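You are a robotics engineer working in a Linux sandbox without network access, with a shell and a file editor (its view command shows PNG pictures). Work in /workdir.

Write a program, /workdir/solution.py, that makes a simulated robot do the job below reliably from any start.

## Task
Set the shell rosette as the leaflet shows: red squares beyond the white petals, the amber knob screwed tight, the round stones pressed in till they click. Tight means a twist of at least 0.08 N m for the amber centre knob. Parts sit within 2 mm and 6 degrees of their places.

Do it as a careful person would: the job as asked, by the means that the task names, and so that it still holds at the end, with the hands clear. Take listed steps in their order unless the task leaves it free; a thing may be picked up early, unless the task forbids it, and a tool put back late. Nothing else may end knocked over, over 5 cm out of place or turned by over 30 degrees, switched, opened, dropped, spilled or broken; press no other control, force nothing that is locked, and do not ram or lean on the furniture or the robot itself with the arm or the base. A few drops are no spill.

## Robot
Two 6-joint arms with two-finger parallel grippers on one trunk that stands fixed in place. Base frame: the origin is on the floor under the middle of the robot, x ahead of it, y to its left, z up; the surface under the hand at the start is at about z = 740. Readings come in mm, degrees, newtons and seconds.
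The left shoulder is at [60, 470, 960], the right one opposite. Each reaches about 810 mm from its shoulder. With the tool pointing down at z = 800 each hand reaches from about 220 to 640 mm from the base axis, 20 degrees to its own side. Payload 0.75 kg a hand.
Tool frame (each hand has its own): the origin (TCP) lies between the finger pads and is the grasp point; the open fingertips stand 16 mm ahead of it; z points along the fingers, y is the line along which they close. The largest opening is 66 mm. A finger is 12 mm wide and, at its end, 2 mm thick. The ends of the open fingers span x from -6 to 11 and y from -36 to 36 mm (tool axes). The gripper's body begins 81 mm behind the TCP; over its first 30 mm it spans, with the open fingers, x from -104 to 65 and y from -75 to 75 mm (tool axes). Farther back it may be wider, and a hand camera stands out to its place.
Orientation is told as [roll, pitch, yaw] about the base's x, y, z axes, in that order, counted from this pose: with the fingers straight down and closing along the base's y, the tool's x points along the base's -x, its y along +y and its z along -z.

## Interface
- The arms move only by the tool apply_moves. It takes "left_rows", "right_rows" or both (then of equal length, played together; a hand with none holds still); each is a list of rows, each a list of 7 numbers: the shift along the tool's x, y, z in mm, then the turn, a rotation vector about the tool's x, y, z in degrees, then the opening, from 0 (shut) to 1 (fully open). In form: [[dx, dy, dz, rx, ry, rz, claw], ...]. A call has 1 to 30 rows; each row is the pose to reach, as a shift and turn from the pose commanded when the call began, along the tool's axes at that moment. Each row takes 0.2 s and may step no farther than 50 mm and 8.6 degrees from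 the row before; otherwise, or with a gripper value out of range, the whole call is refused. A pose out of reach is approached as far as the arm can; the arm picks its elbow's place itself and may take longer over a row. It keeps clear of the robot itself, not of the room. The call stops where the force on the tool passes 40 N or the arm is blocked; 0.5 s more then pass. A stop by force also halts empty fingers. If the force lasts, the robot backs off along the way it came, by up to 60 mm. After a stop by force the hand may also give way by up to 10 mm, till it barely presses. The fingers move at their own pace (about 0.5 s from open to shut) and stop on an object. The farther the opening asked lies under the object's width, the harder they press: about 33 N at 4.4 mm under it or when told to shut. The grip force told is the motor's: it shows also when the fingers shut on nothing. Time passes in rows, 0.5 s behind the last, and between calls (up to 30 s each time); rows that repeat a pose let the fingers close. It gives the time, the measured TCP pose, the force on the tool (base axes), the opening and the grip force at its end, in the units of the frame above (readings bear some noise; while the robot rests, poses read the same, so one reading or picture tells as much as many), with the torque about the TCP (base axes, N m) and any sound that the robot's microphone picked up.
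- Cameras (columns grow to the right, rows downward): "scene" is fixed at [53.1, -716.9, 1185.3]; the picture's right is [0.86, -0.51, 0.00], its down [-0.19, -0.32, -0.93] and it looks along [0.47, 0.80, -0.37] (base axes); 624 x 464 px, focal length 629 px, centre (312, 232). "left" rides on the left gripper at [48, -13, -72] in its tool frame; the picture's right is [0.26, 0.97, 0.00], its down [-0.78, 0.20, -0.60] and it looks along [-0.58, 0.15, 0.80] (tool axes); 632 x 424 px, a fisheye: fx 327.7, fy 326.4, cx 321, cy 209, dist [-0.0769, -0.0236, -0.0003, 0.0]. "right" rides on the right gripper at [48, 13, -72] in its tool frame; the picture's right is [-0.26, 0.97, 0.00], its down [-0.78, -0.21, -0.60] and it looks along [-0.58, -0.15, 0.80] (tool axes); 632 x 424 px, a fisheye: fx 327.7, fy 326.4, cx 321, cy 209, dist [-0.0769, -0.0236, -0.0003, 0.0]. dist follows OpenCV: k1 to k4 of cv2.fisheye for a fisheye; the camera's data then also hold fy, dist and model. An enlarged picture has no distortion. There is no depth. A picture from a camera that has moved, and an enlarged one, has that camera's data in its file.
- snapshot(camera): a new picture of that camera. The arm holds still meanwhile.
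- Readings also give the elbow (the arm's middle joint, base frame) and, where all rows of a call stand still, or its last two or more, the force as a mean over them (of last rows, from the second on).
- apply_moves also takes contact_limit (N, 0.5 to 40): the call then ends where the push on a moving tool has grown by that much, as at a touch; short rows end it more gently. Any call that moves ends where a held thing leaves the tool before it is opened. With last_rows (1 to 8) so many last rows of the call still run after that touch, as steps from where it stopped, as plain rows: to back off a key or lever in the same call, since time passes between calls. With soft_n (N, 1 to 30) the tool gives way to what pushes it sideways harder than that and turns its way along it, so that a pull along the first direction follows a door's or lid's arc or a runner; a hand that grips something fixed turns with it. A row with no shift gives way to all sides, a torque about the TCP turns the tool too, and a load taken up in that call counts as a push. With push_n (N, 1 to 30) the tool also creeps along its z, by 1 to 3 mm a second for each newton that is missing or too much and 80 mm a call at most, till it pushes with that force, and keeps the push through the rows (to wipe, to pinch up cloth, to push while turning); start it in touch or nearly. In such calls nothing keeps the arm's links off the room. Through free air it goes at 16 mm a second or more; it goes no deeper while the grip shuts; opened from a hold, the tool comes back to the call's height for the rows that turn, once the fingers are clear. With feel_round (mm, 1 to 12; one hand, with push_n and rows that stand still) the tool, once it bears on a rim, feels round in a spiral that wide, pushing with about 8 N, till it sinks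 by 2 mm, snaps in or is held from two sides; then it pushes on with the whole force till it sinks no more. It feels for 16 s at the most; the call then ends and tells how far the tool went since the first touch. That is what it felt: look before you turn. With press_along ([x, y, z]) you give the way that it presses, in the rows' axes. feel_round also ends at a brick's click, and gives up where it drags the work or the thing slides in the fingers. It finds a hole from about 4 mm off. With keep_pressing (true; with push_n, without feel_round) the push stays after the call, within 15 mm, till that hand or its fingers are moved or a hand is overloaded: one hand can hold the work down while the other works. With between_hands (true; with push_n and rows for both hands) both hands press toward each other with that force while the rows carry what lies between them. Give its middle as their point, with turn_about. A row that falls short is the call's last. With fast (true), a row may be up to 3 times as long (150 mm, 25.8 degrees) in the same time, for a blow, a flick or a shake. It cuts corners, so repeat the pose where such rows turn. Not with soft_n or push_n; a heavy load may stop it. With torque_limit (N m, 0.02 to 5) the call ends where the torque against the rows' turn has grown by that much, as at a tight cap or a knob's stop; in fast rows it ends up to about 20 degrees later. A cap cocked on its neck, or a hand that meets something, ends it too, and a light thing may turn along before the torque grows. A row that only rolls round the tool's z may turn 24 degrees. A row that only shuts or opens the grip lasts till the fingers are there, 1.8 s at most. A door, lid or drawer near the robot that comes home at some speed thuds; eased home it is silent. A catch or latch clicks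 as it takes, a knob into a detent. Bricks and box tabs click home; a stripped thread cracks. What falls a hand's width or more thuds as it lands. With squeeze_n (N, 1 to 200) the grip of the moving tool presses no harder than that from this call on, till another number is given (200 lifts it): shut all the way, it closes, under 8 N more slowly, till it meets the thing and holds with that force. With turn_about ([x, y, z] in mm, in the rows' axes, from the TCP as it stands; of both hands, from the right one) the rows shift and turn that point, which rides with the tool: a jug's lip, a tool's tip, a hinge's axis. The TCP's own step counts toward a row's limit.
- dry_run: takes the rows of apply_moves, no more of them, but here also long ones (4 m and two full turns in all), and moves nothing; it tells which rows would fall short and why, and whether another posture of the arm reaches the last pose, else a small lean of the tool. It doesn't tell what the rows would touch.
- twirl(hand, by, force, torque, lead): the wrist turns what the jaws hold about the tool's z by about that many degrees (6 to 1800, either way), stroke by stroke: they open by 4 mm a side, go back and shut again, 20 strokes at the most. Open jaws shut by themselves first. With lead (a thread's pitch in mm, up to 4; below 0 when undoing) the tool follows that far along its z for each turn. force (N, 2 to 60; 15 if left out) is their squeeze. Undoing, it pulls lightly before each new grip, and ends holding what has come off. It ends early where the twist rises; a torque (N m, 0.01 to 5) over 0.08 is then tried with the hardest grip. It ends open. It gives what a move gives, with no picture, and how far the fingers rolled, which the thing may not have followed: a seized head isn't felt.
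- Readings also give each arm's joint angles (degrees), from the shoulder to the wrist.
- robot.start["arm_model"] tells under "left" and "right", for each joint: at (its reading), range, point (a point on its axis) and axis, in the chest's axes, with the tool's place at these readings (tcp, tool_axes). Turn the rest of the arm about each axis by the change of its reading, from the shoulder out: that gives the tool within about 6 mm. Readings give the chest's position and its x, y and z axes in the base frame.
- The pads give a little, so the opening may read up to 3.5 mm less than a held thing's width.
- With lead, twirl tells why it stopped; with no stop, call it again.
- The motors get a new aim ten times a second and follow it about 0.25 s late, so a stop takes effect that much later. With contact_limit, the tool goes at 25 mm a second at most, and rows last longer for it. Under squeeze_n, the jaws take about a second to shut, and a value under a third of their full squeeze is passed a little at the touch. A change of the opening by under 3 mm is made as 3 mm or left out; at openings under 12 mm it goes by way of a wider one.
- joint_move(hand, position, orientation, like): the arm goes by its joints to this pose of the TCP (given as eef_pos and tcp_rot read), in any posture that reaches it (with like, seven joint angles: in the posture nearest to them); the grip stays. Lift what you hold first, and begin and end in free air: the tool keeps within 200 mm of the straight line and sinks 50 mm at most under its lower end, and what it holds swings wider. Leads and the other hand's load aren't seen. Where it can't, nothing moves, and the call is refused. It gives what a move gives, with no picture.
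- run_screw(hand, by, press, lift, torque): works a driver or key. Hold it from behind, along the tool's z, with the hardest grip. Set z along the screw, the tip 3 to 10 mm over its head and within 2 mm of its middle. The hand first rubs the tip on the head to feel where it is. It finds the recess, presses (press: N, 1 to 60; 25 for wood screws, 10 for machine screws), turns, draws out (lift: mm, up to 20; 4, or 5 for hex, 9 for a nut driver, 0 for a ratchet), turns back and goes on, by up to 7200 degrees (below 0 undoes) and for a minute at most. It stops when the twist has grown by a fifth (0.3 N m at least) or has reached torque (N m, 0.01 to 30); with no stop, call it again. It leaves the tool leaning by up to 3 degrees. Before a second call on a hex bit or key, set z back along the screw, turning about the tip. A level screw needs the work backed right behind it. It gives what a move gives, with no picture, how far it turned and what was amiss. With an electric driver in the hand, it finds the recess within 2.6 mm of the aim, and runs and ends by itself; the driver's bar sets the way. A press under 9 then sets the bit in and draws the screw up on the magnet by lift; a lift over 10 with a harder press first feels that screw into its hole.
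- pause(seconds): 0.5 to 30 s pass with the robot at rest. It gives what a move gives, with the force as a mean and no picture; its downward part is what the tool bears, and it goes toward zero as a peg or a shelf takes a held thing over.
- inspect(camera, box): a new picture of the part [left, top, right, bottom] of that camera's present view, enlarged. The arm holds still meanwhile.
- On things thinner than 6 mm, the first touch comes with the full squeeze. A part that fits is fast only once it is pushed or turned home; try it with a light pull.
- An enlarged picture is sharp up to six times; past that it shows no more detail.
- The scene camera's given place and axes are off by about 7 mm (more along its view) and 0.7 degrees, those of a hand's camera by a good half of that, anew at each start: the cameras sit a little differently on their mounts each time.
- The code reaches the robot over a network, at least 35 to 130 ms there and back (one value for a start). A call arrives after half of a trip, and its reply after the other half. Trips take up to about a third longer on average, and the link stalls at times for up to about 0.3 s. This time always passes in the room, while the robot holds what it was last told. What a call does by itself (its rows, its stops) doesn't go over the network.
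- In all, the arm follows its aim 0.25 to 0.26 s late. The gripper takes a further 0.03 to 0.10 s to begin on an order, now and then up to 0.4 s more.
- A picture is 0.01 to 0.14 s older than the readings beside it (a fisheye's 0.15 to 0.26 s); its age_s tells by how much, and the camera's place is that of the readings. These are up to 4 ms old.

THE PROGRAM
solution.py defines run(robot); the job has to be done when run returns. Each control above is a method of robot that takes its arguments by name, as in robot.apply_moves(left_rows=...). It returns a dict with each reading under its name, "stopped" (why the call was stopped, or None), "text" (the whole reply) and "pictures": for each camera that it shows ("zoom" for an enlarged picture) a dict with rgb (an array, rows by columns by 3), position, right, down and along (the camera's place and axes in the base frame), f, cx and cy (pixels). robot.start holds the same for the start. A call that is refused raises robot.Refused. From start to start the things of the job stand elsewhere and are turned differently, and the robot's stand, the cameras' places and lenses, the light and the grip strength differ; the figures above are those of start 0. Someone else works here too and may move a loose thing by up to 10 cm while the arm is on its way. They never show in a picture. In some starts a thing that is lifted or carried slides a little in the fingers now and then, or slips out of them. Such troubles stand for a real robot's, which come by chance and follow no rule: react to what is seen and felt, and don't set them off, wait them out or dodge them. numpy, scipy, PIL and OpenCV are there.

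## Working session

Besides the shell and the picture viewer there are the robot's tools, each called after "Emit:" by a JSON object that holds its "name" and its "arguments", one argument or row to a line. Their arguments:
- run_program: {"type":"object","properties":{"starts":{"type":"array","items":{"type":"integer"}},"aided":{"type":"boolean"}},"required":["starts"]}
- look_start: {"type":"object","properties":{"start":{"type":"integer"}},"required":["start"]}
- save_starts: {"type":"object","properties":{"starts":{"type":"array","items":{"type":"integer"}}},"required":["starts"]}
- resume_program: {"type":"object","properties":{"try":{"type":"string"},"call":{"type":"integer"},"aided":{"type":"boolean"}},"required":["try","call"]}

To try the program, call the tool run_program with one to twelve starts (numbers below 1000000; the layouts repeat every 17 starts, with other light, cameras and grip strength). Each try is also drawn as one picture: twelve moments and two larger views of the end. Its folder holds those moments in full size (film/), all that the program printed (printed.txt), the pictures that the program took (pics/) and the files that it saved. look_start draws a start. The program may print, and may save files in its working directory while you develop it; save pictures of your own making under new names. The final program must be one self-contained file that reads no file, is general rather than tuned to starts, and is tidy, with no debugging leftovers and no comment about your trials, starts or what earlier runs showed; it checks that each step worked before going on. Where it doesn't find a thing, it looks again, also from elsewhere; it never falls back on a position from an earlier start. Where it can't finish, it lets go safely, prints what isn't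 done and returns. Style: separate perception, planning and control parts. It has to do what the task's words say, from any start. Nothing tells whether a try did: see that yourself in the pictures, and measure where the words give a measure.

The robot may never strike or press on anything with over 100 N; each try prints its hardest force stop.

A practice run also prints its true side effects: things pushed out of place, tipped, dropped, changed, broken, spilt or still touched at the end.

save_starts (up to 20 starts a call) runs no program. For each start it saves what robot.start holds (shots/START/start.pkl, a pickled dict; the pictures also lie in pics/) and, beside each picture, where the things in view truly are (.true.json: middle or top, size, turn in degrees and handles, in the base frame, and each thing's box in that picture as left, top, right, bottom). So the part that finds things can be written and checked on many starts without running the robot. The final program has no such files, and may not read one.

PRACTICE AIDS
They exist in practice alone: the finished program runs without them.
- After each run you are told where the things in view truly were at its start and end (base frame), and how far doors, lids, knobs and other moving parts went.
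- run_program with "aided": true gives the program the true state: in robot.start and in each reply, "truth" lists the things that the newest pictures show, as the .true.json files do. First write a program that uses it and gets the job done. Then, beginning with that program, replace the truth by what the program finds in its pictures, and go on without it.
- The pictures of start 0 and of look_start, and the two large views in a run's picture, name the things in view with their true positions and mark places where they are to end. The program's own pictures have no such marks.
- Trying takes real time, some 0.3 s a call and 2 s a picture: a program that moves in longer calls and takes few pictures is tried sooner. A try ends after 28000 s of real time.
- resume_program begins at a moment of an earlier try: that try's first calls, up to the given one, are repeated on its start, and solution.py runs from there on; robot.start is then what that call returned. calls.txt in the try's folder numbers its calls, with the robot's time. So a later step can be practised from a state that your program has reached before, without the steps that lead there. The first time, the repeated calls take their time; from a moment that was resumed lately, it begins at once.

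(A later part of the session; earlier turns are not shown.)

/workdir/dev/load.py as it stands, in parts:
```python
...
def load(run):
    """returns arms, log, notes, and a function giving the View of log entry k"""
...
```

View /workdir/tmp/a.png

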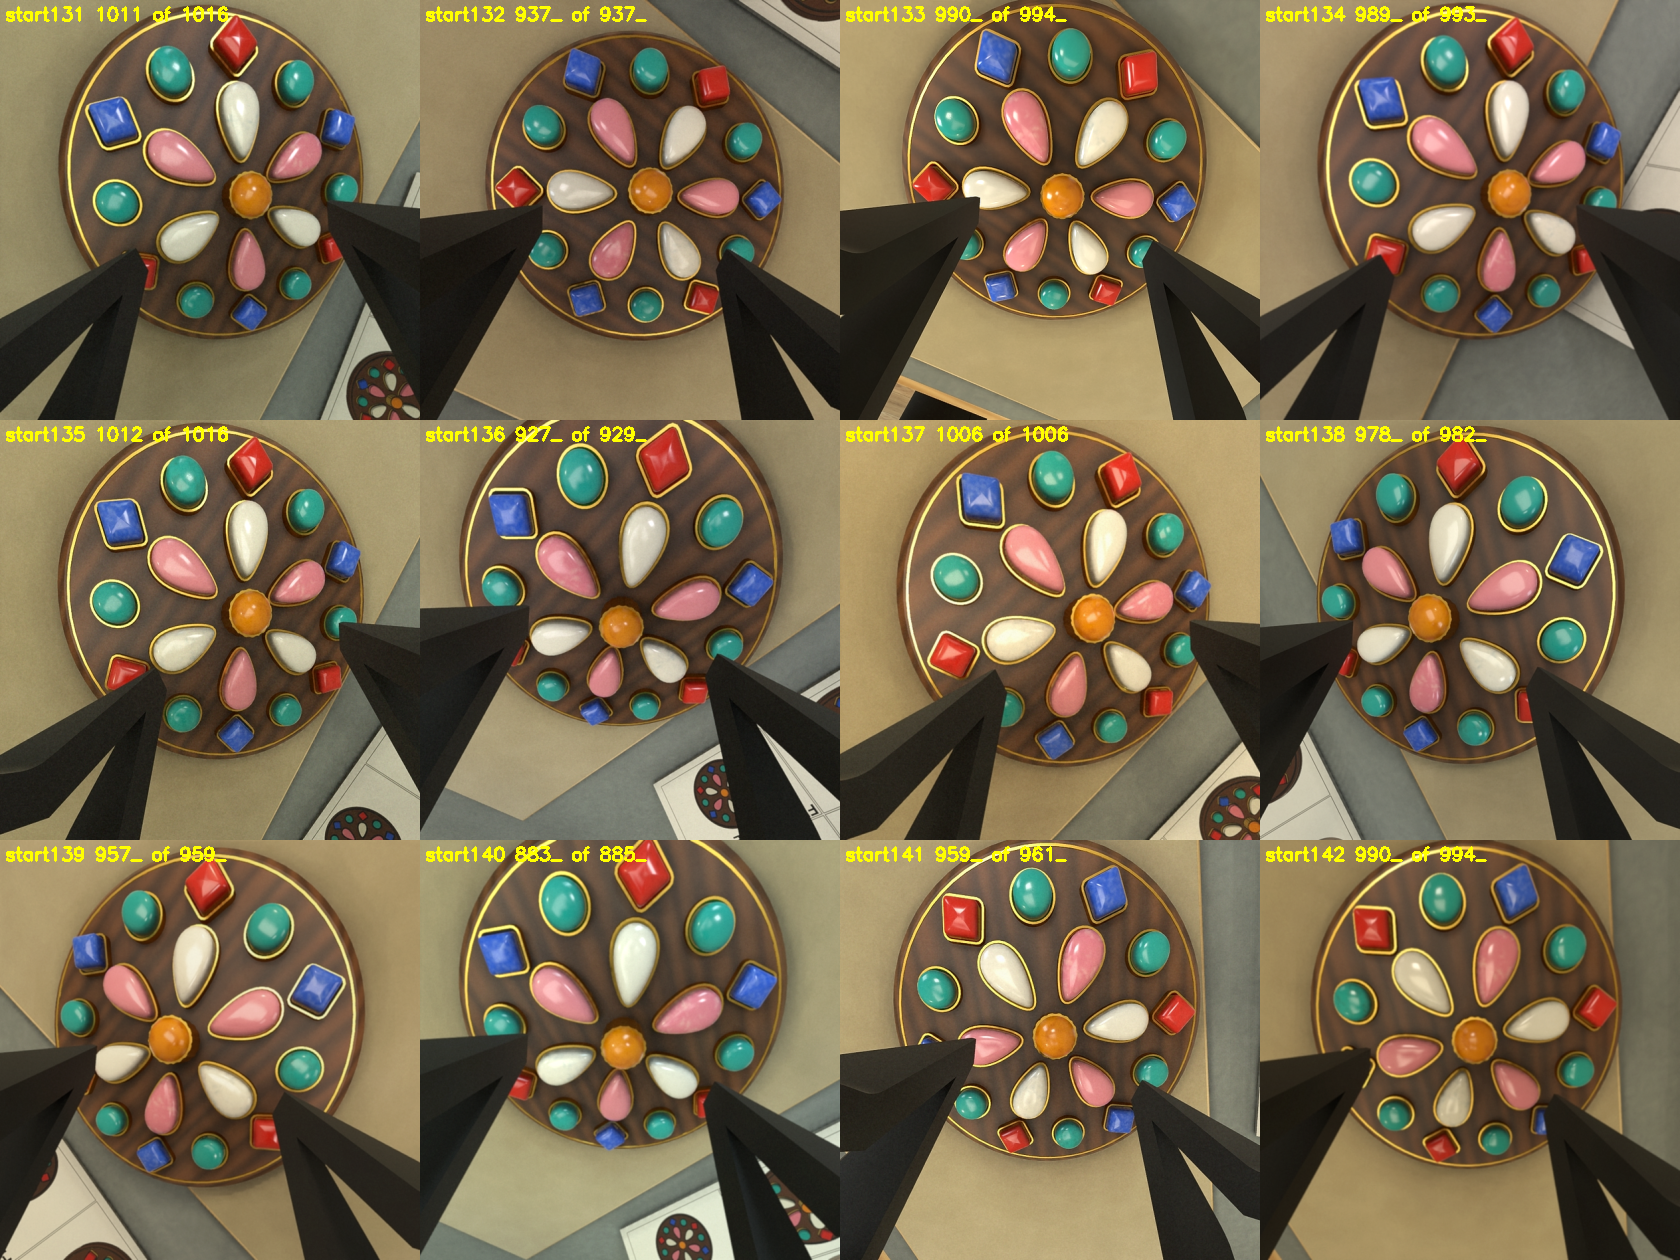

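```bash
cd /workdir && ls runs/047_start131/film runs/047_start131/pics | tail -40 && tail -20 runs/047_start131/calls.txt && grep -v -E "^[0-9]+ [0-9.]+ s (apply_moves|inspect|joint_move|snapshot|pause)$" runs/047_start131/calls.txt | head -20; cat runs/047_start131/pics/$(ls runs/047_start131/pics | grep json | head -1); ls dev
```

```text
855_zoom.json
855_zoom.png
864_zoom.json
864_zoom.png
873_zoom.json
873_zoom.png
882_zoom.json
882_zoom.png
884_zoom.json
884_zoom.png
890_zoom.json
890_zoom.png
900_zoom.json
900_zoom.png
910_zoom.json
910_zoom.png
912_zoom.json
912_zoom.png
921_zoom.json
921_zoom.png
933_zoom.json
933_zoom.png
942_zoom.json
942_zoom.png
944_zoom.json
944_zoom.png
953_zoom.json
953_zoom.png
962_zoom.json
962_zoom.png
971_zoom.json
971_zoom.png
973_zoom.json
973_zoom.png
980_zoom.json
980_zoom.png
988_zoom.json
988_zoom.png
998_zoom.json
998_zoom.png
935 1760.2 s apply_moves
936 1761.4 s apply_moves
937 1763.0 s apply_moves
938 1767.8 s apply_moves
939 1768.8 s apply_moves
940 1770.6 s apply_moves
941 1771.6 s apply_moves
942 1773.2 s apply_moves
943 1775.5 s apply_moves
944 1777.1 s apply_moves
945 1777.2 s inspect
946 1781.2 s apply_moves
947 1781.3 s inspect
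948 1783.7 s apply_moves
949 1783.8 s inspect
950 1786.5 s apply_moves
951 1786.6 s inspect
952 1793.3 s apply_moves
953 1794.6 s apply_moves
954 1800.2 s apply_moves
{"position": [297.8, 68.6, 1078.1], "right": [-0.2539, 0.9672, 0.0132], "down": [0.7814, 0.197, 0.5922], "along": [0.5701, 0.1606, -0.8057], "f": 327.7, "cx": 321.0, "cy": 209.0, "fy": 326.4, "dist": [-0.0769, -0.0236, -0.0003, 0.0], "model": "fisheye", "age_s": 0.227}__pycache__
base.py
build.py
cal1.py
cal2.py
ctx.sh
ed.py
ends.py
fitfinger.py
fitparts.py
fitplaque.py
full.py
harness.py
kin.py
knobtest.py
load.py
mont.py
p1.py
pic.py
pics.py
rec.py
s1.py
s2.py
s3.py
s4.py
s5.py
steps.py
t1.py
t10.py
t11.py
t12.py
t13.py
t14.py
t15.py
t16.py
t17.py
t18.py
t19.py
t2.py
t20.py
t21.py
t22.py
t23.py
t24.py
t25.py
t26.py
t27.py
t28.py
t29.py
t3.py
t30.py
t31.py
t32.py
t33.py
t34.py
t35.py
t36.py
t37.py
t38.py
t39.py
t4.py
t40.py
t41.py
t42.py
t43.py
t44.py
t45.py
t46.py
t47.py
t48.py
t49.py
t5.py
t50.py
t6.py
t7.py
t8.py
t9.py
tjoint.py
tloc.py
tplan.py
tr.py
txt.py
vis0.py
x1.py
```

```bash
cd /workdir && grep -n -i -E "snap|click|TIGHT|torque" solution.py | head -60
```

```text
932:        """Whether a picture shows this stone set; one that has clicked in only has to be there."""
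1056:        tight = room < need - 0.5
1057:        if not tight.any():
1059:        lifts[tight] += 6
1060:        room[tight] = bench.room(shifted(level[tight], lifts[tight, None] * EZ), points)
1366:    """The robot, its newest readings, and how many stones it has heard click in and not pop out."""
1369:        self.robot, self.state, self.clicks = robot, robot.start, 0
1379:        self.clicks += ("snap" in heard or "click" in heard) - ("pop" in heard)
1555:        torques = np.degrees(self.kinematics.slopes(self.read(), TIP)[:3].T @ force) / 1000
1556:        sense = np.clip(3 * torques / self.STIFFNESS, -1, 1)
1557:        aim = self.read() + self.lead(self.read(), sense) + torques / self.STIFFNESS
1871:    HOVER, STROKE, TIGHT = 24.0, 156.0, 0.19
2008:        clicks, snaps = arm.link.clicks, part.shape is ROUND
2010:        for force in (8, 13) * snaps:
2011:            if arm.link.clicks == clicks:
2016:        part.fast = snaps and arm.link.clicks > clicks
2019:        """Presses on a stone with the shut fingertips: a round one till it clicks, others lightly home.
2029:        clicks, snaps, highest = arm.link.clicks, part.shape is ROUND, 0
2037:            for force in (10, 16, 21) if snaps else (5,):
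2039:                home = arm.link.clicks > clicks if snaps else arm.miss(tool)[2] < 1.8
2048:        part.fast = arm.link.clicks > clicks if snaps else home
2050:            if part.presses > 1 + snaps or highest > 3.6:
2065:        """The torque against screwing in, with the wrist's own friction (about 0.05 N m) in it."""
2072:            stiff = not arm.roll(angle, torque_limit=0.15 if roll > 0 else 0.6) or self.twist(arm) > self.TIGHT
2089:    def tighten(self, arm):
2096:            hits += self.twist(arm) > self.TIGHT
2103:        """Screws the knob down, stroke by stroke, and tightens it."""
2108:                if self.tighten(arm):
2114:        raise Setback("the knob doesn't come tight")
2297:        """Screws the knob tight, or presses a stone home."""
```

```bash
cd /workdir && sed -n 1360,1400p solution.py && sed -n 1995,2346p solution.py && ls runs/047_start131/film
```

```text
class GiveUp(Exception):
    """The job can't be carried on."""


class Link:
    """The robot, its newest readings, and how many stones it has heard click in and not pop out."""

    def __init__(self, robot):
        self.robot, self.state, self.clicks = robot, robot.start, 0

    def call(self, name, **arguments):
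        try:
            reply = getattr(self.robot, name)(**arguments)
        except self.robot.Refused as refusal:
            raise Setback(f"the robot refused a call: {refusal}") from None
        if "left_eef_pos" in reply:
            self.state = reply
        heard = str(reply.get("heard"))
        self.clicks += ("snap" in heard or "click" in heard) - ("pop" in heard)
        return reply


class Arm:
    """Moves to true poses: it undoes the joints' reading errors and leads them by their friction."""

    ALL, SHOULDER, WRIST = np.ones(6, bool), np.arange(6) == 1, np.arange(6) > 2
    STIFFNESS = np.array([2.2, 4.6, 4.0, 0.6, 0.65, 0.2])  # N m per degree
    SHORT = np.array([0, 0.12, 0, 0.04, 0.04, 0.04])  # fine moves aim this much short, as turning back is coarse

    def __init__(self, link, name):
        start = link.robot.start
        self.link, self.name, self.side = link, name, 1 if name == "left" else -1
        self.kinematics = Kinematics(start["arm_model"][name], np.array(start["chest position"]))
        self.lens = start["pictures"][name]
        self.mount = inv(self.reading()) @ camera_pose(self.lens)
        self.errors, self.mat, self.finger_edges = np.zeros(15), None, np.zeros((2, 0, 3))
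        self.opening, self.load, self.last_read = FULL_GAP, None, (None, None)
        self.sense, self.trim = np.ones(6), np.zeros((2, 6))
        self.lose_aim()

            arm.lower(arm.miss(tool)[2] - entry + RIM_HEIGHT + 2)
            if arm.miss(tool)[2] > entry - 2.5:
                arm.bear_down(tool, 4)
            if arm.gap() < move.width - 6:
                raise Setback(f"{part} slipped from the fingers")
            if arm.miss(tool)[2] < entry - 1.3:
                return tool
            arm.glide(shifted(tool, (entry + 6) * EZ))
        raise Setback(f"{part} doesn't go in")

    def set_stone(self, move):
        """Sets the held stone; a round one is pushed in while the fingers still keep it straight."""
        arm, part = move.arm, move.part
        clicks, snaps = arm.link.clicks, part.shape is ROUND
        tool = self.insert(move)
        for force in (8, 13) * snaps:
            if arm.link.clicks == clicks:
                arm.bear_down(tool, force)
        part.seat, part.presses = move.seat, 0
        part.lies_at(self.bench.plaque @ part.seat)
        self.let_go(arm, SPARE - 4)
        part.fast = snaps and arm.link.clicks > clicks

    def press(self, move):
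        """Presses on a stone with the shut fingertips: a round one till it clicks, others lightly home.

        A stone that is pressed off its middle tips and takes the fingertips along; they next aim against that.
        """
        arm, part = move.arm, move.part
        self.hover(arm, part.pose @ move.grasp)
        part.presses += 1
        if not self.scout.sees_set(arm, part) and part.presses == 1:
            part.seat, part.pose = None, None
            raise Setback(f"{part} doesn't sit in its setting")
        clicks, snaps, highest = arm.link.clicks, part.shape is ROUND, 0
        tool = shifted(part.pose @ move.grasp, 1.5 * self.DITHER[part.presses % len(self.DITHER)])
        arm.grip(0)
        for _ in range(3):
            arm.glide(shifted(tool, 7 * EZ))
            arm.settle(tool, 1.0, 3.5, rise=6)
            arm.lower(arm.miss(tool)[2] + 1)
            touch = arm.miss(tool)
            for force in (10, 16, 21) if snaps else (5,):
                free = arm.bear_down(tool, force)
                home = arm.link.clicks > clicks if snaps else arm.miss(tool)[2] < 1.8
                if home or not free or norm(arm.miss(tool)[:2]) > 5:
                    break
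            highest, slide = max(highest, touch[2]), (arm.miss(tool) - touch) * [1, 1, 0]
            arm.push(0 * EZ)
            if home:
                break
            tool = shifted(tool, -1.8 * unit(slide))
        self.rise(arm)
        part.fast = arm.link.clicks > clicks if snaps else home
        if not part.fast:
            if part.presses > 1 + snaps or highest > 3.6:
                part.seat, part.pose = None, None
            raise Setback(f"{part} doesn't go home")

    def start_knob(self, move):
        """Puts the knob on its stud and gives it its first turn."""
        arm, twins = move.arm, move.seat @ KNOB.twins
        rolls = arm.joints_for(self.bench.plaque @ twins @ move.grasp)[:, 5]
        move.seat = twins[np.abs(rolls + self.STROKE - 10).argmin()]
        self.insert(move)
        move.part.seat = move.seat
        move.part.lies_at(self.bench.plaque @ move.seat)
        self.turn_knob(arm, self.STROKE)

    def twist(self, arm):
        """The torque against screwing in, with the wrist's own friction (about 0.05 N m) in it."""
        return arm.value("moment")[2]

    def turn_knob(self, arm, roll, force=5.5):
        """One stroke; bearing down keeps the plaque from turning along. True if the twist has ended it."""
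        arm.push(-force * EZ)
        for angle in np.linspace(arm.joints()[5], roll, 4)[1:]:
            stiff = not arm.roll(angle, torque_limit=0.15 if roll > 0 else 0.6) or self.twist(arm) > self.TIGHT
            if stiff:
                break
        self.let_go(arm)
        return stiff

    def take_knob(self, arm, knob, roll):
        """Grips the knob on its stud with the wrist at an angle; gives how high it still stands."""
        self.hover(arm, knob_grip(self.bench, arm, roll))
        view = arm.look(put(self.bench.plaque, CUBE * [48, 48, 8]), 4)
        height = knob_height(view, self.scout.check_plaque(view))
        if height is None:
            self.bench.lose(knob)
            raise Setback("the knob doesn't stand on its stud")
        self.close_on(arm, knob_grip(self.bench, arm, roll), KNOB_WIDTH)
        return height

    def tighten(self, arm):
        """Turns the gripped knob on in small steps; True once it has borne the full twist."""
        arm.push(-9 * EZ)
        start, hits = arm.joints()[5], 0
        for step in range(1, 12):
            if not arm.roll(start + 3 * step):
                break
            hits += self.twist(arm) > self.TIGHT
            if hits == 2:
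                break
        self.let_go(arm)
        return hits == 2

    def screw(self, arm, knob):
        """Screws the knob down, stroke by stroke, and tightens it."""
        for _ in range(12):
            height = self.take_knob(arm, knob, -self.STROKE)
            if self.turn_knob(arm, self.STROKE, 8 if height < 2.2 else 5.5):
                height = self.take_knob(arm, knob, 0)
                if self.tighten(arm):
                    if height < 2.8:
                        knob.fast = True
                        return
                    self.take_knob(arm, knob, self.STROKE)
                    self.turn_knob(arm, -self.STROKE)
        raise Setback("the knob doesn't come tight")

    def drag(self, move, shift):
        """Slides the plaque over the mat, by its knob or its stud."""
        arm, bench = move.arm, self.bench
        self.hover(arm, bench.plaque @ move.grasp)
        self.scout.check_plaque(arm.look(put(bench.plaque, CUBE * [55, 55, 0]), 4))
        tool = bench.plaque @ move.grasp
        self.close_on(arm, tool, move.width, SPARE - 3)
        before = arm.miss(tool)
        goal = shifted(tool, before * [1, 1, 0] + shift)
        if arm.glide(goal) and norm(arm.miss(goal)[:2]) > 3:
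            arm.glide(shifted(goal, np.clip(-arm.miss(goal), -15, 15) * [1, 1, 0]))
        arm.push(0 * EZ)
        bench.move_plaque(shifted(bench.plaque, (arm.miss(tool) - before) * [1, 1, 0]))
        self.let_go(arm, SPARE - 3)
        arm.grip(FULL_GAP)
        self.scout.check_plaque(arm.look(put(bench.plaque, CUBE * [55, 55, 0]), 4))

    def stand_clear(self, arm):
        """After a setback: frees the hand, and puts down what it still holds."""
        move = arm.load
        if move is not None and arm.gap() < move.width - 7:
            move.part.place = put(arm.pose(), TIP)
            move.part.place[2] = MAT_Z
            self.bench.lose(move.part)
            arm.load = move = None
        low = self.bench.room(arm.pose(), arm.points()) < 10
        if move is None:
            if low:
                self.let_go(arm, SPARE - 4)
            return
        if low:
            self.rise(arm)
        self.scout.find_plaque(arm)
        move.seat, move.drop = None, plan_drop(self.bench, move)
        if move.drop is None:
            raise GiveUp("there is no room to put a part down")
        self.put_down(move)


# ======================================================================================
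# The job: what comes next
# ======================================================================================


class Job:
    """Works through the leaflet's steps, one move at a time, on what is known of the bench."""

    TEAMS = {"amber": ("amber", "white", "pink"), "white": ("white", "pink"), "pink": ("pink",),
             "teal": ("teal",), "red": ("red", "blue"), "blue": ("blue",)}
    MOST_STEPS, MOST_SETBACKS, MOST_PRESSES = 200, 45, 8

    def __init__(self, robot):
        link = Link(robot)
        self.arms, self.bench = [Arm(link, name) for name in ("left", "right")], Bench()
        self.scout = Scout(self.arms, self.bench)
        self.hands = Hands(self.scout)
        self.done = False

    def unfastened(self, most_presses=99):
        return [part for part in self.bench.parts
                if part.seat is not None and not part.fast and part.presses < most_presses]

    def work(self):
        """Goes on step by step. A picture that can't be made out counts as a setback like any other."""
        setbacks, shaken = 0, False
        for _ in range(self.MOST_STEPS):
            try:
                if not self.bench.charted:
                    self.scout.survey()
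                elif shaken:
                    self.recover()
                shaken = False
                self.step()
            except (Setback, ValueError, IndexError, cv2.error) as setback:
                print(f"Setback: {setback}.")
                setbacks, shaken = setbacks + (1 if self.bench.charted else 10), True
            if self.done or setbacks > self.MOST_SETBACKS:
                return

    def recover(self):
        """Frees the hand, and looks again at the plaque and for parts that have gone missing."""
        scout, bench = self.scout, self.bench
        if scout.active is not None:
            self.hands.stand_clear(scout.active)
        view, _ = scout.find_plaque(scout.nearest_arm(bench.plaque[:3, 3]))
        scout.take_stock([view])
        while bench.lost:
            scout.look_around(bench.lost.pop())

    def step(self):
        bench = self.bench
        colours = [colour for colour in SHAPES if bench.free_seats(colour)]
        strays = [part for part in bench.loose() if bench.off_plaque(part.place) < -5 and part.tries < 12]
        if strays:
            part = min(strays, key=self.effort)
            self.carry(part, bench.free_seats(part.colour) * (part.colour in colours[:1] and len(strays) == 1))
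        elif self.unfastened(self.MOST_PRESSES):
            self.fasten(self.unfastened(self.MOST_PRESSES)[0])
        elif colours:
            part = min(bench.loose(colours[0]), key=self.effort, default=None)
            if part is None:
                self.scout.search(colours[0])
            elif self.in_reach(self.team(part)):
                self.carry(part, bench.free_seats(part.colour))
        elif norm(bench.home - bench.plaque[:3, 3]) < 20 or not self.slide(bench.home - bench.plaque[:3, 3]):
            self.look_over()

    def team(self, part):
        """The parts that are best set from the same place of the plaque as this one."""
        mates = self.bench.loose(*self.TEAMS[part.colour])
        return [part] if part.stranded else [mate for mate in mates if not mate.stranded]

    def effort(self, part):
        """Parts that have given trouble come last, and those lying close to the hand first."""
        hand = (self.scout.active or self.arms[0]).pose()[:3, 3]
        return 300 * part.tries + norm(part.place - hand) * (not part.stranded)

    def in_reach(self, parts):
        """True if the plaque lies well for these parts; else one move is made to get it there."""
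        bench = self.bench
        shift = plan_station(bench, self.arms, parts)
        if not shift.any():
            return True
        in_the_way = [part for part in bench.loose() if part.shunts < 4 and bench.off_plaque(part.place) > 0
                      and swept_distance(bench, shift, part.place) < part.shape.radius + 4]
        if in_the_way:
            part = min(in_the_way, key=self.effort)
            part.shunts += 1
            self.carry(part, [], shift)
            return False
        return not self.slide(shift)

    def slide(self, shift):
        """Drags the plaque by a shift, or by as much of it as one arm can; False if none can."""
        knob = next((part for part in self.bench.parts if part.seat is not None and part.shape is KNOB), None)
        for share in (1, 0.8, 0.6, 0.4):
            move = plan_drag(self.bench, self.arms, share * shift, knob)
            if move is not None and share * norm(shift) > 5:
                self.hands.drag(move, share * shift)
                return True
        return False

    def carry(self, part, seats, swept=np.zeros(3)):
        """Takes a part to one of some seats or a stage nearer to it; without seats, out of the way."""
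        bench = self.bench
        part.tries += 1
        sure = self.scout.measure(part)
        if part.pose is None:
            part.doubts += 1
            if part.doubts > 1:
                bench.lose(part)
                bench.phantoms.append(Part(part.colour, part.first_place))
            raise Setback(f"it isn't clear how {part} lies")
        part.doubts, part.seat = 0, bench.seat_under(part)
        if part.seat is not None:
            return part.lies_at(bench.plaque @ part.seat)
        if sure and seats and part.shape in (PETAL, SQUARE) and abs(part.pose[2, 2]) < 0.15 and part.tries % 5:
            move, stroke = plan_topple(bench, self.arms, part)
            if move is not None:
                return self.hands.topple(move, stroke)
            sure = part.shape is not PETAL
        move = plan_move(bench, self.arms, part, seats, swept) if sure and part.tries % 6 else None
        if move is None and sure and seats and not part.stranded:
            part.stranded = True
            return
        move = move or plan_move(bench, self.arms, part, [], swept, roughly=True)
        if move is None:
            neighbours = [other for other in bench.loose() if other is not part and other.tries <= part.tries
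                          and norm(other.place - part.place) < 60]
            if not neighbours:
                raise Setback(f"there is no way to grip {part}")
            return self.carry(min(neighbours, key=lambda other: norm(other.place - part.place)), [])
        self.hands.pick(move)
        if move.seat is None:
            self.hands.put_down(move)
        elif part.shape is KNOB:
            self.hands.start_knob(move)
        else:
            self.hands.set_stone(move)

    def fasten(self, part):
        """Screws the knob tight, or presses a stone home."""
        if part.shape is KNOB:
            if self.in_reach([]):
                centre = self.bench.plaque[:3, 3]
                self.hands.screw(min(self.arms, key=lambda arm: norm(centre - arm.kinematics.shoulder)), part)
            return
        move = plan_touch(self.bench, self.arms, part, put(part.pose, part.shape.height * EZ))
        if move is not None:
            self.hands.press(move)
        elif self.in_reach([]):
            part.presses += 1
            raise Setback(f"{part} can't be reached to press it")

    def look_over(self):
        """The last look at the whole rosette; whatever seems amiss is checked from close by."""
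        scout = self.scout
        view, plaque = scout.find_plaque(scout.nearest_arm(self.bench.plaque[:3, 3]))
        for part in self.bench.parts:
            if part.shape is not KNOB and not part.sits_in(view, plaque):
                arm, used = scout.nearest_arm(part.place), []
                if not any(scout.close_in(arm, part, used) and scout.sees_set(arm, part) for _ in range(2)):
                    part.seat, part.pose, part.fast = None, None, False
                    raise Setback(f"{part} doesn't sit in its setting")
        self.done = True

    def withdraw(self):
        """Lets go, and takes the hands clear."""
        for arm in sorted(self.arms, key=lambda arm: arm is not self.scout.active):
            try:
                self.hands.stand_clear(arm)
            except (Setback, GiveUp):
                self.hands.let_go(arm)
            self.scout.park(arm, self.scout.ALOFT)

    def report(self):
        counts = {colour: len(self.bench.free_seats(colour)) for colour in SHAPES}
        missing = [f"{count} {colour} to set" for colour, count in counts.items() if count]
        missing += [f"{part} to fasten" for part in self.unfastened()]
        missing += ["the last check"] * (not self.done)
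        return f"Not done: {', '.join(missing)}." if missing else "The rosette is set."


def run(robot):
    job = Job(robot)
    for stage in (job.work, job.withdraw):
        try:
            stage()
        except Exception as reason:
            print(f"Stopping: {reason}.")
    print(job.report())
00_0s.png
01_52s.png
02_108s.png
03_165s.png
04_271s.png
05_425s.png
06_660s.png
07_860s.png
08_1060s.png
09_1241s.png
10_1529s.png
11_1800s.png
```

```bash
cd /workdir && python3 - <<'E'
import glob,cv2,numpy as np,json
for d in sorted(glob.glob('runs/047_*')):
    print(d, cv2.imread(d+'/film.png').shape, cv2.imread(sorted(glob.glob(d+'/film/*'))[-1]).shape)
E
```

```text
runs/047_start131 (1000, 1280, 3) (400, 640, 3)
runs/047_start132 (1000, 1280, 3) (400, 640, 3)
runs/047_start133 (1000, 1280, 3) (400, 640, 3)
runs/047_start134 (1000, 1280, 3) (400, 640, 3)
runs/047_start135 (1000, 1280, 3) (400, 640, 3)
runs/047_start136 (1000, 1280, 3) (400, 640, 3)
runs/047_start137 (1000, 1280, 3) (400, 640, 3)
runs/047_start138 (1000, 1280, 3) (400, 640, 3)
runs/047_start139 (1000, 1280, 3) (400, 640, 3)
runs/047_start140 (1000, 1280, 3) (400, 640, 3)
runs/047_start141 (1000, 1280, 3) (400, 640, 3)
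runs/047_start142 (1000, 1280, 3) (400, 640, 3)
```

View /workdir/runs/047_start134/film.png

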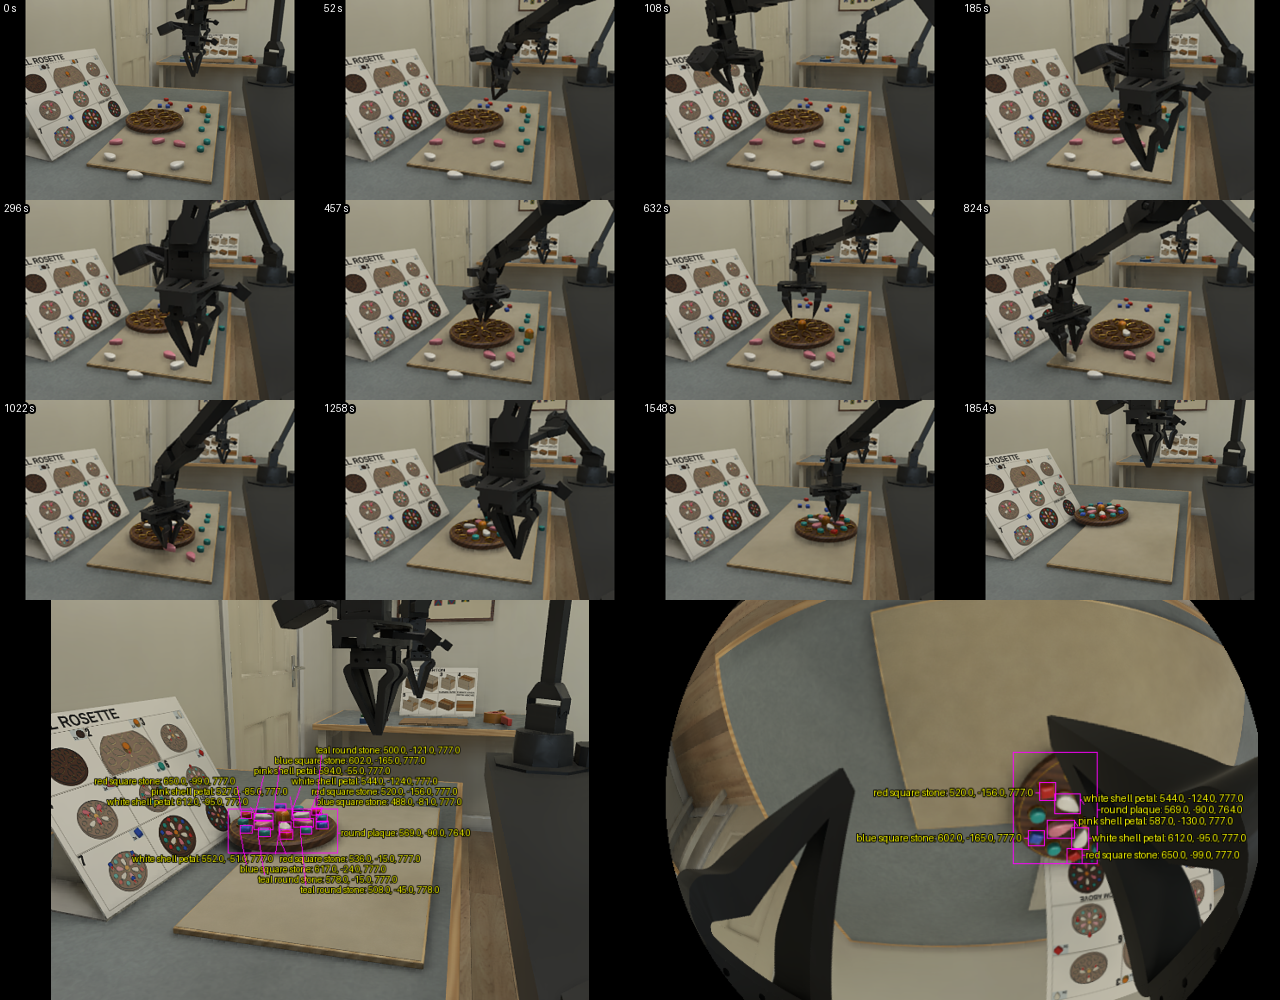

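```bash
cd /workdir && grep -n "home" solution.py | head -30 && grep -n "def check_plaque" -A32 solution.py && grep -n "def move_plaque" -A22 solution.py && grep -n "def find_plaque" -A40 solution.py
```

```text
948:        self.charted, self.home = False, np.zeros(3)
1627:        home = frame(tool_axes(-10 * arm.side), np.multiply(place, [1, arm.side, 1]))
1628:        self.travel(arm, arm.joints_for(home), 50)
1738:        bench.home, bench.charted = bench.plaque[:3, 3].copy(), True
1805:                    bench.home += (pose - bench.plaque)[:3, 3]
1982:        """Brings the held part into its setting, or the knob on its stud; gives the tool's pose with it home."""
2019:        """Presses on a stone with the shut fingertips: a round one till it clicks, others lightly home.
2039:                home = arm.link.clicks > clicks if snaps else arm.miss(tool)[2] < 1.8
2040:                if home or not free or norm(arm.miss(tool)[:2]) > 5:
2044:            if home:
2048:        part.fast = arm.link.clicks > clicks if snaps else home
2052:            raise Setback(f"{part} doesn't go home")
2220:        elif norm(bench.home - bench.plaque[:3, 3]) < 20 or not self.slide(bench.home - bench.plaque[:3, 3]):
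2297:        """Screws the knob tight, or presses a stone home."""
1776:    def check_plaque(self, view, extra=()):
1777-        """The plaque's pose as one picture has it; the bench is brought up to date."""
1778-        guess = inv(view.pose) @ self.bench.plaque
1779-        local = self.trace_rims(view, guess, extra)
1780-        if local is None:
1781-            guess = search_plaque(view, guess, 16, range(-12, 13, 3), (1,))
1782-            local = None if guess is None else self.trace_rims(view, guess, extra)
1783-        if local is None:
1784-            raise Setback("the plaque isn't where it was seen")
1785-        self.bench.move_plaque(flat_pose(view.pose @ local, RIM_Z))
1786-        return view.pose @ local
1787-
1788-    def find_plaque(self, arm):
1789-        """Looks for the plaque from above, wherever it may have got to; gives the picture and its pose there."""
1790-        bench, used = self.bench, []
1791-
1792-        def wish(joints, lines):
1793-            return 5 * lines[:, 2] - np.minimum(np.min([norm(joints - q) for q in used or [999]], 0), 60) / 15
1794-
1795-        for distance in (190, 240, 280, 280):
1796-            self.face(arm, bench.plaque[:3, 3], [distance], distance / 4, wish)
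1797-            used.append(arm.joints())
1798-            view, local = self.sight_plaque(arm, len(used) == 1)
1799-            if local is not None:
1800-                seen = max(view.pose @ local @ frame(about(2, np.array([0, 60, -60, 120, -120, 180]))),
1801-                           key=lambda pose: sum(shows_colour(view, part.colour, pose @ part.seat)
1802-                                                for part in bench.parts if part.seat is not None))
1803-                pose = flat_pose(seen, RIM_Z)
1804-                if norm((pose - bench.plaque)[:3, 3]) > 15:
1805-                    bench.home += (pose - bench.plaque)[:3, 3]
1806-                bench.move_plaque(pose)
1807-                return view, seen
1808-        raise Setback("the plaque is nowhere to be seen")
962:    def move_plaque(self, pose):
963-        self.plaque = pose
964-        for part in self.parts:
965-            if part.seat is not None:
966-                part.lies_at(pose @ part.seat)
967-
968-    def loose(self, *colours):
969-        """The known parts that aren't set yet, of the given colours or of any."""
970-        return [part for part in self.parts if part.seat is None and part.colour in (colours or SHAPES)]
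971-
972-    def free_seats(self, colour):
973-        taken = [part.seat[:3, 3] for part in self.parts if part.seat is not None]
974-        return [seat for seat in seats(colour) if all(norm(seat[:3, 3] - place) > 5 for place in taken)]
975-
976-    def seat_under(self, part):
977-        """The free seat that a round stone already stands in, or None."""
978-        if part.shape is not ROUND or angle_between(part.pose[:3, 2], EZ) > 4:
979-            return None
980-        misses = [(seat, (self.plaque @ seat - part.pose)[:3, 3]) for seat in self.free_seats(part.colour)]
981-        return next((seat for seat, miss in misses if norm(miss[:2]) < 3.5 and abs(miss[2]) < 4), None)
982-
983-    def levels(self, place):
984-        """The heights that a part near this place may rest on."""
1788:    def find_plaque(self, arm):
1789-        """Looks for the plaque from above, wherever it may have got to; gives the picture and its pose there."""
1790-        bench, used = self.bench, []
1791-
1792-        def wish(joints, lines):
1793-            return 5 * lines[:, 2] - np.minimum(np.min([norm(joints - q) for q in used or [999]], 0), 60) / 15
1794-
1795-        for distance in (190, 240, 280, 280):
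1796-            self.face(arm, bench.plaque[:3, 3], [distance], distance / 4, wish)
1797-            used.append(arm.joints())
1798-            view, local = self.sight_plaque(arm, len(used) == 1)
1799-            if local is not None:
1800-                seen = max(view.pose @ local @ frame(about(2, np.array([0, 60, -60, 120, -120, 180]))),
1801-                           key=lambda pose: sum(shows_colour(view, part.colour, pose @ part.seat)
1802-                                                for part in bench.parts if part.seat is not None))
1803-                pose = flat_pose(seen, RIM_Z)
1804-                if norm((pose - bench.plaque)[:3, 3]) > 15:
1805-                    bench.home += (pose - bench.plaque)[:3, 3]
1806-                bench.move_plaque(pose)
1807-                return view, seen
1808-        raise Setback("the plaque is nowhere to be seen")
1809-
1810-    def close_in(self, arm, part, used):
1811-        """Goes to a slanting viewpoint near a part, and adds its sight line to the used ones; False if it can't."""
1812-        bench = self.bench
1813-
1814-        def wish(joints, lines):
1815-            slant = np.abs(angle_between(lines, -EZ) - 38) / 6
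1816-            novelty = np.min([angle_between(lines, line) for line in used] or [90], 0)
1817-            before = np.array([part.place - share * lines for share in (25, 45, 70)])
1818-            clear = np.minimum(bench.off_ground(before), bench.off_parts(before, part)).min(0)
1819-            variety = part.tries * np.sin(part.tries * joints[:, 5])
1820-            return slant - np.minimum(novelty, 60) / 12 + 3 * (clear < 8) + variety
1821-
1822-        there = self.face(arm, part.place, [135, 170], 14, wish)
1823-        used.append(unit(part.place - (arm.pose() @ arm.eye)[:3, 3]))
1824-        return there
1825-
1826-    def sees_set(self, arm, part):
1827-        """Whether a stone is seen to sit in its setting, from where the arm is."""
1828-        view = arm.look(put(part.pose, CUBE * [42, 42, 8]), 4)
```

View /workdir/runs/047_start140/film.png

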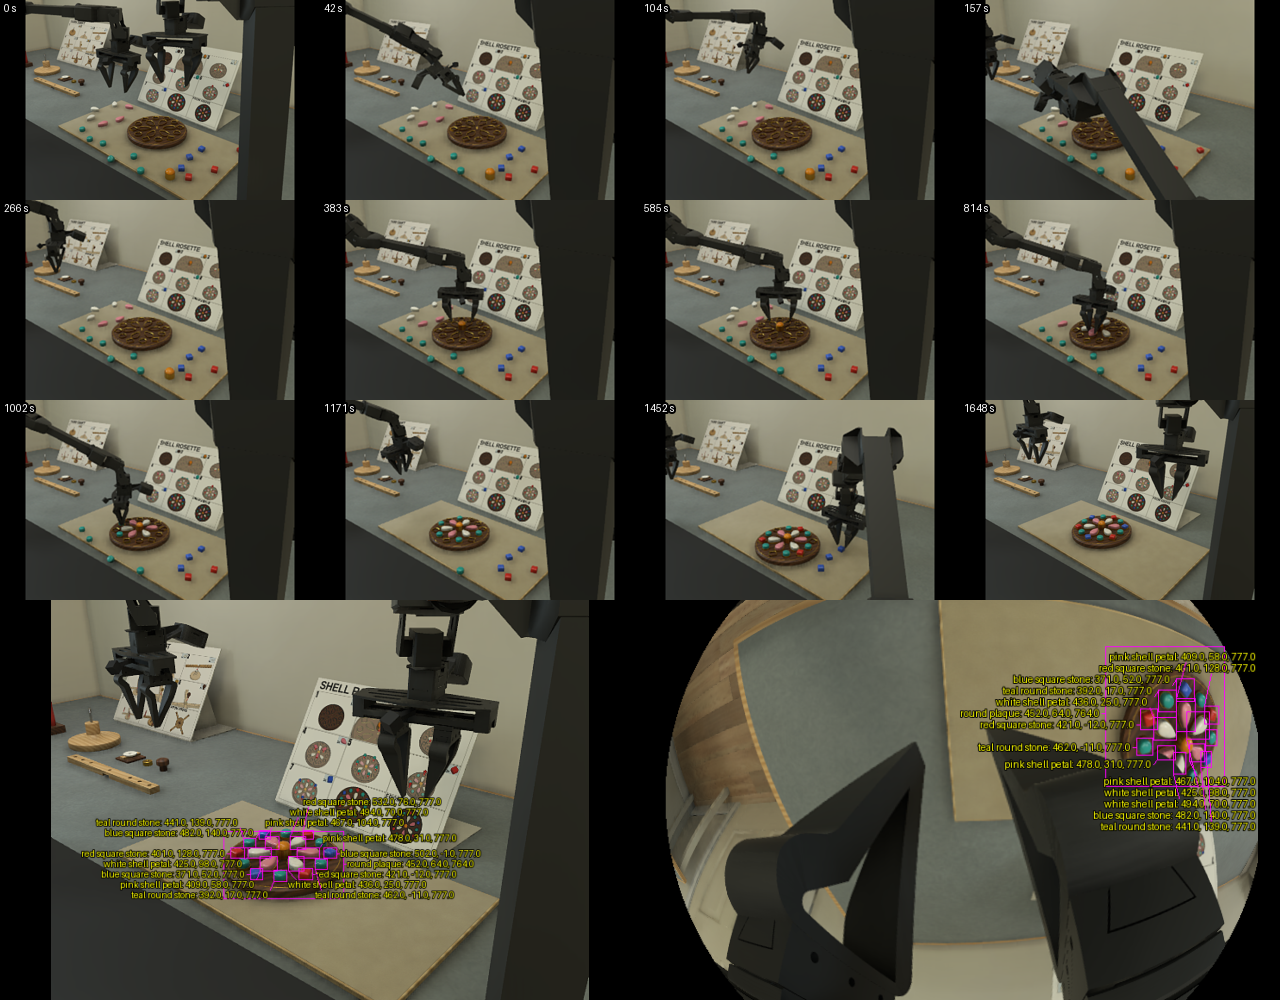

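```bash
cd /workdir && cat > tmp/seq.py <<'E'
import sys,glob,json,cv2,numpy as np
d,t0,t1=sys.argv[1],float(sys.argv[2]),float(sys.argv[3])
calls=[l.split() for l in open(d+'/calls.txt')]
T={int(c[0]):(float(c[1]),c[3]) for c in calls}
fs=sorted(glob.glob(d+'/pics/*.png'),key=lambda f:int(f.split('/')[-1].split('_')[0]))
print(len(fs),len(calls),[f.split('/')[-1] for f in fs[:30]])
E
python3 tmp/seq.py runs/047_start140 100 270; sed -n 1715,1775p solution.py; grep -n "def plan_drag" -A32 solution.py;  grep -n "def plan_station" -A45 solution.py
```

```text
139 826 ['000_scene.png', '000_left.png', '000_right.png', '012_zoom.png', '013_zoom.png', '021_zoom.png', '022_zoom.png', '025_zoom.png', '027_zoom.png', '030_zoom.png', '032_zoom.png', '036_zoom.png', '039_zoom.png', '041_zoom.png', '045_zoom.png', '049_zoom.png', '051_zoom.png', '053_zoom.png', '056_zoom.png', '058_zoom.png', '061_zoom.png', '068_zoom.png', '069_zoom.png', '070_zoom.png', '076_zoom.png', '077_zoom.png', '079_zoom.png', '082_zoom.png', '084_zoom.png', '087_zoom.png']
            self.bench.plaque = before = flat_pose(arm.pose_at(read + arm.errors[:6]) @ arm.eye @ local, RIM_Z)
            view, seen = self.find_plaque(arm)
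            sightings.append((arm, view.read, inv(view.pose) @ seen))
            if norm(offset(before, self.bench.plaque) * [1, 1, 1, 3, 3, 3]) < 5:
                calibrate(self.arms, sightings, last)
                view.refresh()
                self.bench.plaque = flat_pose(view.pose @ sightings[-1][2], RIM_Z)
                return
        raise Setback("the plaque doesn't lie still")

    def survey(self):
        """Calibrates the arms, and finds the plaque, the mat, the leaflet and the parts."""
        bench, sightings = self.bench, []
        for arm in self.arms:
            arm.sync()
            self.park(arm)
        views = [view for arm in self.arms for view in self.calibrate_arm(arm, sightings)]
        self.tie_arms(sightings)
        for view in views:
            view.refresh()
        places, tints = chart(views)
        bench.mat, bench.mat_half = find_mat(places, tints, bench.plaque)
        bench.leaflet, bench.leaflet_half = find_leaflet(places, tints, bench.mat, bench.mat_half)
        bench.home, bench.charted = bench.plaque[:3, 3].copy(), True
        self.take_stock([view for view in views if view.focal < 300], False)

    def take_stock(self, views, on_plaque=True, range_off_mat=160):
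        """Adds the parts that these pictures show and that aren't known yet."""
        bench, groups = self.bench, []
        spots = [spot for view in views for spot in spot_parts(view, bench.plaque)]
        for colour, place, worth in sorted(spots, key=lambda spot: -spot[2]):
            known = [part for part in bench.parts + bench.phantoms if part.colour == colour]
            if (bench.off_leaflet(place) < 0 or bench.off_mat(place) > range_off_mat
                    or not on_plaque and bench.off_plaque(place) < 0
                    or any(norm(part.place - place) < 20 for part in known)):
                continue
            group = next((g for g in groups if g[0].colour == colour and norm(g[0].place - place) < 22), None)
            if group is None:
                groups.append([Part(colour, place), worth])
            else:
                group[1] += worth
        for part, _ in sorted(groups, key=lambda group: -group[1]):
            if len(bench.loose(part.colour)) < len(bench.free_seats(part.colour)):
                bench.parts.append(part)

    def look_around(self, spot):
        arm = self.nearest_arm(spot)
        if self.face(arm, spot, [230, 270], 60):
            self.take_stock([arm.look()], True, max(160, self.bench.off_mat(spot) + 130))

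    def search(self, colour):
        """Looks all over the bench for a missing part."""
        bench = self.bench
        x, y = grid([-170, -20, 130], np.arange(-510, 511, 170))
        for spot in sorted(put(bench.mat, np.c_[x, y, 0 * x]), key=bench.off_plaque):
            self.look_around(spot)
            if bench.loose(colour):
                return
        bench.phantoms = []
        raise Setback(f"the next {colour} {SHAPES[colour].name} is nowhere to be seen")

1292:def plan_drag(bench, arms, shift, knob):
1293-    """The arm and the tool's pose for dragging the plaque by its knob, or else by its stud; or None."""
1294-    heights, width = ([10, 13, 15], 28) if knob else ([2.5], 6)
1295-    yaw, tilt, height = grid(np.arange(0, 360, 7.5), np.arange(-40, 41, 5), heights)
1296-    axes = tool_axes(yaw, tilt)
1297-    anchors = TIP + np.clip(-7 * axes[:, 2, :1], -2.5, 2.5) * EX
1298-    tools = frame(axes, bench.plaque[:3, 3] + (height[:, None] - RIM_HEIGHT) * EZ - (axes @ anchors[..., None])[..., 0])
1299-    costs, start = np.array([(tilt / 30) ** 2 + height / 10] * len(arms)), bench.plaque
1300-    for share in (0, 0.5, 1):
1301-        bench.move_plaque(shifted(start, share * shift))
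1302-        costs += [grasp_costs(bench, arm, knob, shifted(tools, share * shift), width - 3 * bool(knob),
1303-                              0.5 if knob else -4.2) / 2 for arm in arms]
1304-    bench.move_plaque(start)
1305-    hand, best = np.unravel_index(costs.argmin(), costs.shape)
1306-    return Move(arms[hand], knob, inv(start) @ tools[best], width) if np.isfinite(costs.min()) else None
1307-
1308-
1309-def plan_touch(bench, arms, part, spot, stroke=np.zeros(3)):
1310-    """The arm and the tool's pose that put the shut fingertips at a spot, with room for a stroke; or None.
1311-
1312-    A tilted tool touches with its lower corner, so that corner is what goes to the spot.
1313-    """
1314-    yaw, tilt = grid(np.arange(0, 360, 15), np.arange(-35, 36, 2.5))
1315-    axes, points = tool_axes(yaw, tilt), hand_points(0)
1316-    anchors = TIP + np.clip(-40 * axes[:, 2, :1], -4.2, 4.2) * EX
1317-    tools = frame(axes, spot - (axes @ anchors[..., None])[..., 0])
1318-    free = bench.room(shifted(tools, stroke), points, part) > 2
1319-    if stroke.any():
1320-        free &= bench.room(tools, points) > 2
1321-    costs = []
1322-    for arm in arms:
1323-        joints = arm.joints_for(tools)
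1324-        effort = np.maximum(strain(arm, joints), strain(arm, arm.joints_for(shifted(tools, stroke))))
1269:def plan_station(bench, arms, parts):
1270-    """The shift of the plaque that brings it into one arm's easy reach for the given parts.
1271-
1272-    Parts beyond that arm's reach have to be passed to it, which can't be done with stranded ones.
1273-    """
1274-    x, y = grid(np.arange(-200, 101, 8), np.arange(-280, 281, 8))
1275-    shifts = np.c_[x, y, 0 * x]
1276-    places, length = bench.plaque[:3, 3] + shifts, norm(shifts)
1277-    costs = np.where(length > 0, 1.2 + length / 120, 0)
1278-    for part in bench.parts:
1279-        if part.seat is None:
1280-            costs += 1.3 * (swept_distance(bench, shifts, part.place) < part.shape.radius + 4) * (length > 0)
1281-    costs[(bench.off_mat(places) > -MAT_HOLD) & (length > 0)] = np.inf
1282-    costs[(bench.off_leaflet(places) < PLAQUE_RADIUS + 25) & (length > 0)] = np.inf
1283-    options = []
1284-    for arm in arms:
1285-        reach = norm((places - arm.kinematics.shoulder)[:, :2]) + 10 * (length > 0)
1286-        passing = sum(1.3 * (not within_reach(arm, part.place))
1287-                      + 20 * (part.stranded and part.place[1] * arm.side < 0) for part in parts)
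1288-        options.append(costs + passing + np.maximum(reach - STATION_REACH, 0))
1289-    return shifts[np.min(options, 0).argmin()]
1290-
1291-
1292-def plan_drag(bench, arms, shift, knob):
1293-    """The arm and the tool's pose for dragging the plaque by its knob, or else by its stud; or None."""
1294-    heights, width = ([10, 13, 15], 28) if knob else ([2.5], 6)
1295-    yaw, tilt, height = grid(np.arange(0, 360, 7.5), np.arange(-40, 41, 5), heights)
1296-    axes = tool_axes(yaw, tilt)
1297-    anchors = TIP + np.clip(-7 * axes[:, 2, :1], -2.5, 2.5) * EX
1298-    tools = frame(axes, bench.plaque[:3, 3] + (height[:, None] - RIM_HEIGHT) * EZ - (axes @ anchors[..., None])[..., 0])
1299-    costs, start = np.array([(tilt / 30) ** 2 + height / 10] * len(arms)), bench.plaque
1300-    for share in (0, 0.5, 1):
1301-        bench.move_plaque(shifted(start, share * shift))
1302-        costs += [grasp_costs(bench, arm, knob, shifted(tools, share * shift), width - 3 * bool(knob),
1303-                              0.5 if knob else -4.2) / 2 for arm in arms]
1304-    bench.move_plaque(start)
1305-    hand, best = np.unravel_index(costs.argmin(), costs.shape)
1306-    return Move(arms[hand], knob, inv(start) @ tools[best], width) if np.isfinite(costs.min()) else None
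1307-
1308-
1309-def plan_touch(bench, arms, part, spot, stroke=np.zeros(3)):
1310-    """The arm and the tool's pose that put the shut fingertips at a spot, with room for a stroke; or None.
1311-
1312-    A tilted tool touches with its lower corner, so that corner is what goes to the spot.
1313-    """
1314-    yaw, tilt = grid(np.arange(0, 360, 15), np.arange(-35, 36, 2.5))
```

```bash
cd /workdir && cat > tmp/seq.py <<'E'
import sys,glob,json,cv2,numpy as np
d,n0,n1=sys.argv[1],int(sys.argv[2]),int(sys.argv[3])
fs=sorted(glob.glob(d+'/pics/*.png'),key=lambda f:int(f.split('/')[-1].split('_')[0]))
ims=[]
for f in fs:
    n=int(f.split('/')[-1].split('_')[0])
    if n0<=n<=n1:
        j=json.load(open(f[:-4]+'.json'))
        im=cv2.imread(f); im=np.clip(im*(110/max(30,np.median(im[...,1])))**0.6,0,255).astype(np.uint8); im=cv2.resize(im,(240,240),interpolation=cv2.INTER_AREA)
        cv2.putText(im,f"{n} {[int(v) for v in j['position']]}",(3,14),0,0.45,(0,255,255),1); ims.append(im)
while len(ims)%7: ims.append(0*ims[0])
cv2.imwrite('/workdir/tmp/a.png',np.vstack([np.hstack(ims[i:i+7]) for i in range(0,len(ims),7)]))
E
python3 tmp/seq.py runs/047_start140 1 190; awk '$1<=190 && $4!="apply_moves"{printf "%s:%s:%s ",$1,$2,substr($4,1,4)}' runs/047_start140/calls.txt
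```

```text
1:0.8:join 4:9.9:join 9:25.4:insp 10:25.9:insp 15:43.4:insp 16:43.8:insp 18:49.9:insp 20:54.4:insp 22:59.0:insp 24:62.8:insp 27:71.6:insp 29:76.7:insp 31:81.1:insp 34:87.5:insp 37:91.6:insp 39:93.8:insp 41:95.5:insp 43:98.0:insp 45:101.3:insp 47:103.8:insp 52:120.9:insp 53:121.3:insp 54:121.9:insp 58:137.5:insp 59:137.9:insp 61:142.8:insp 63:147.6:insp 65:153.0:insp 67:156.9:insp 69:160.5:insp 71:164.7:insp 73:168.7:insp 75:172.4:insp 78:177.8:insp 80:179.6:insp 82:181.3:insp 84:184.7:insp 86:187.6:insp 88:190.9:insp 92:205.2:insp 93:205.4:insp 94:205.6:insp 99:222.9:insp 101:227.8:insp 106:247.5:insp 111:255.2:join 113:259.7:insp 118:276.9:insp 120:283.1:insp 125:302.8:insp 133:320.2:insp 140:332.0:insp 142:336.0:insp 149:347.9:insp 164:387.5:insp 180:429.4:insp 
```

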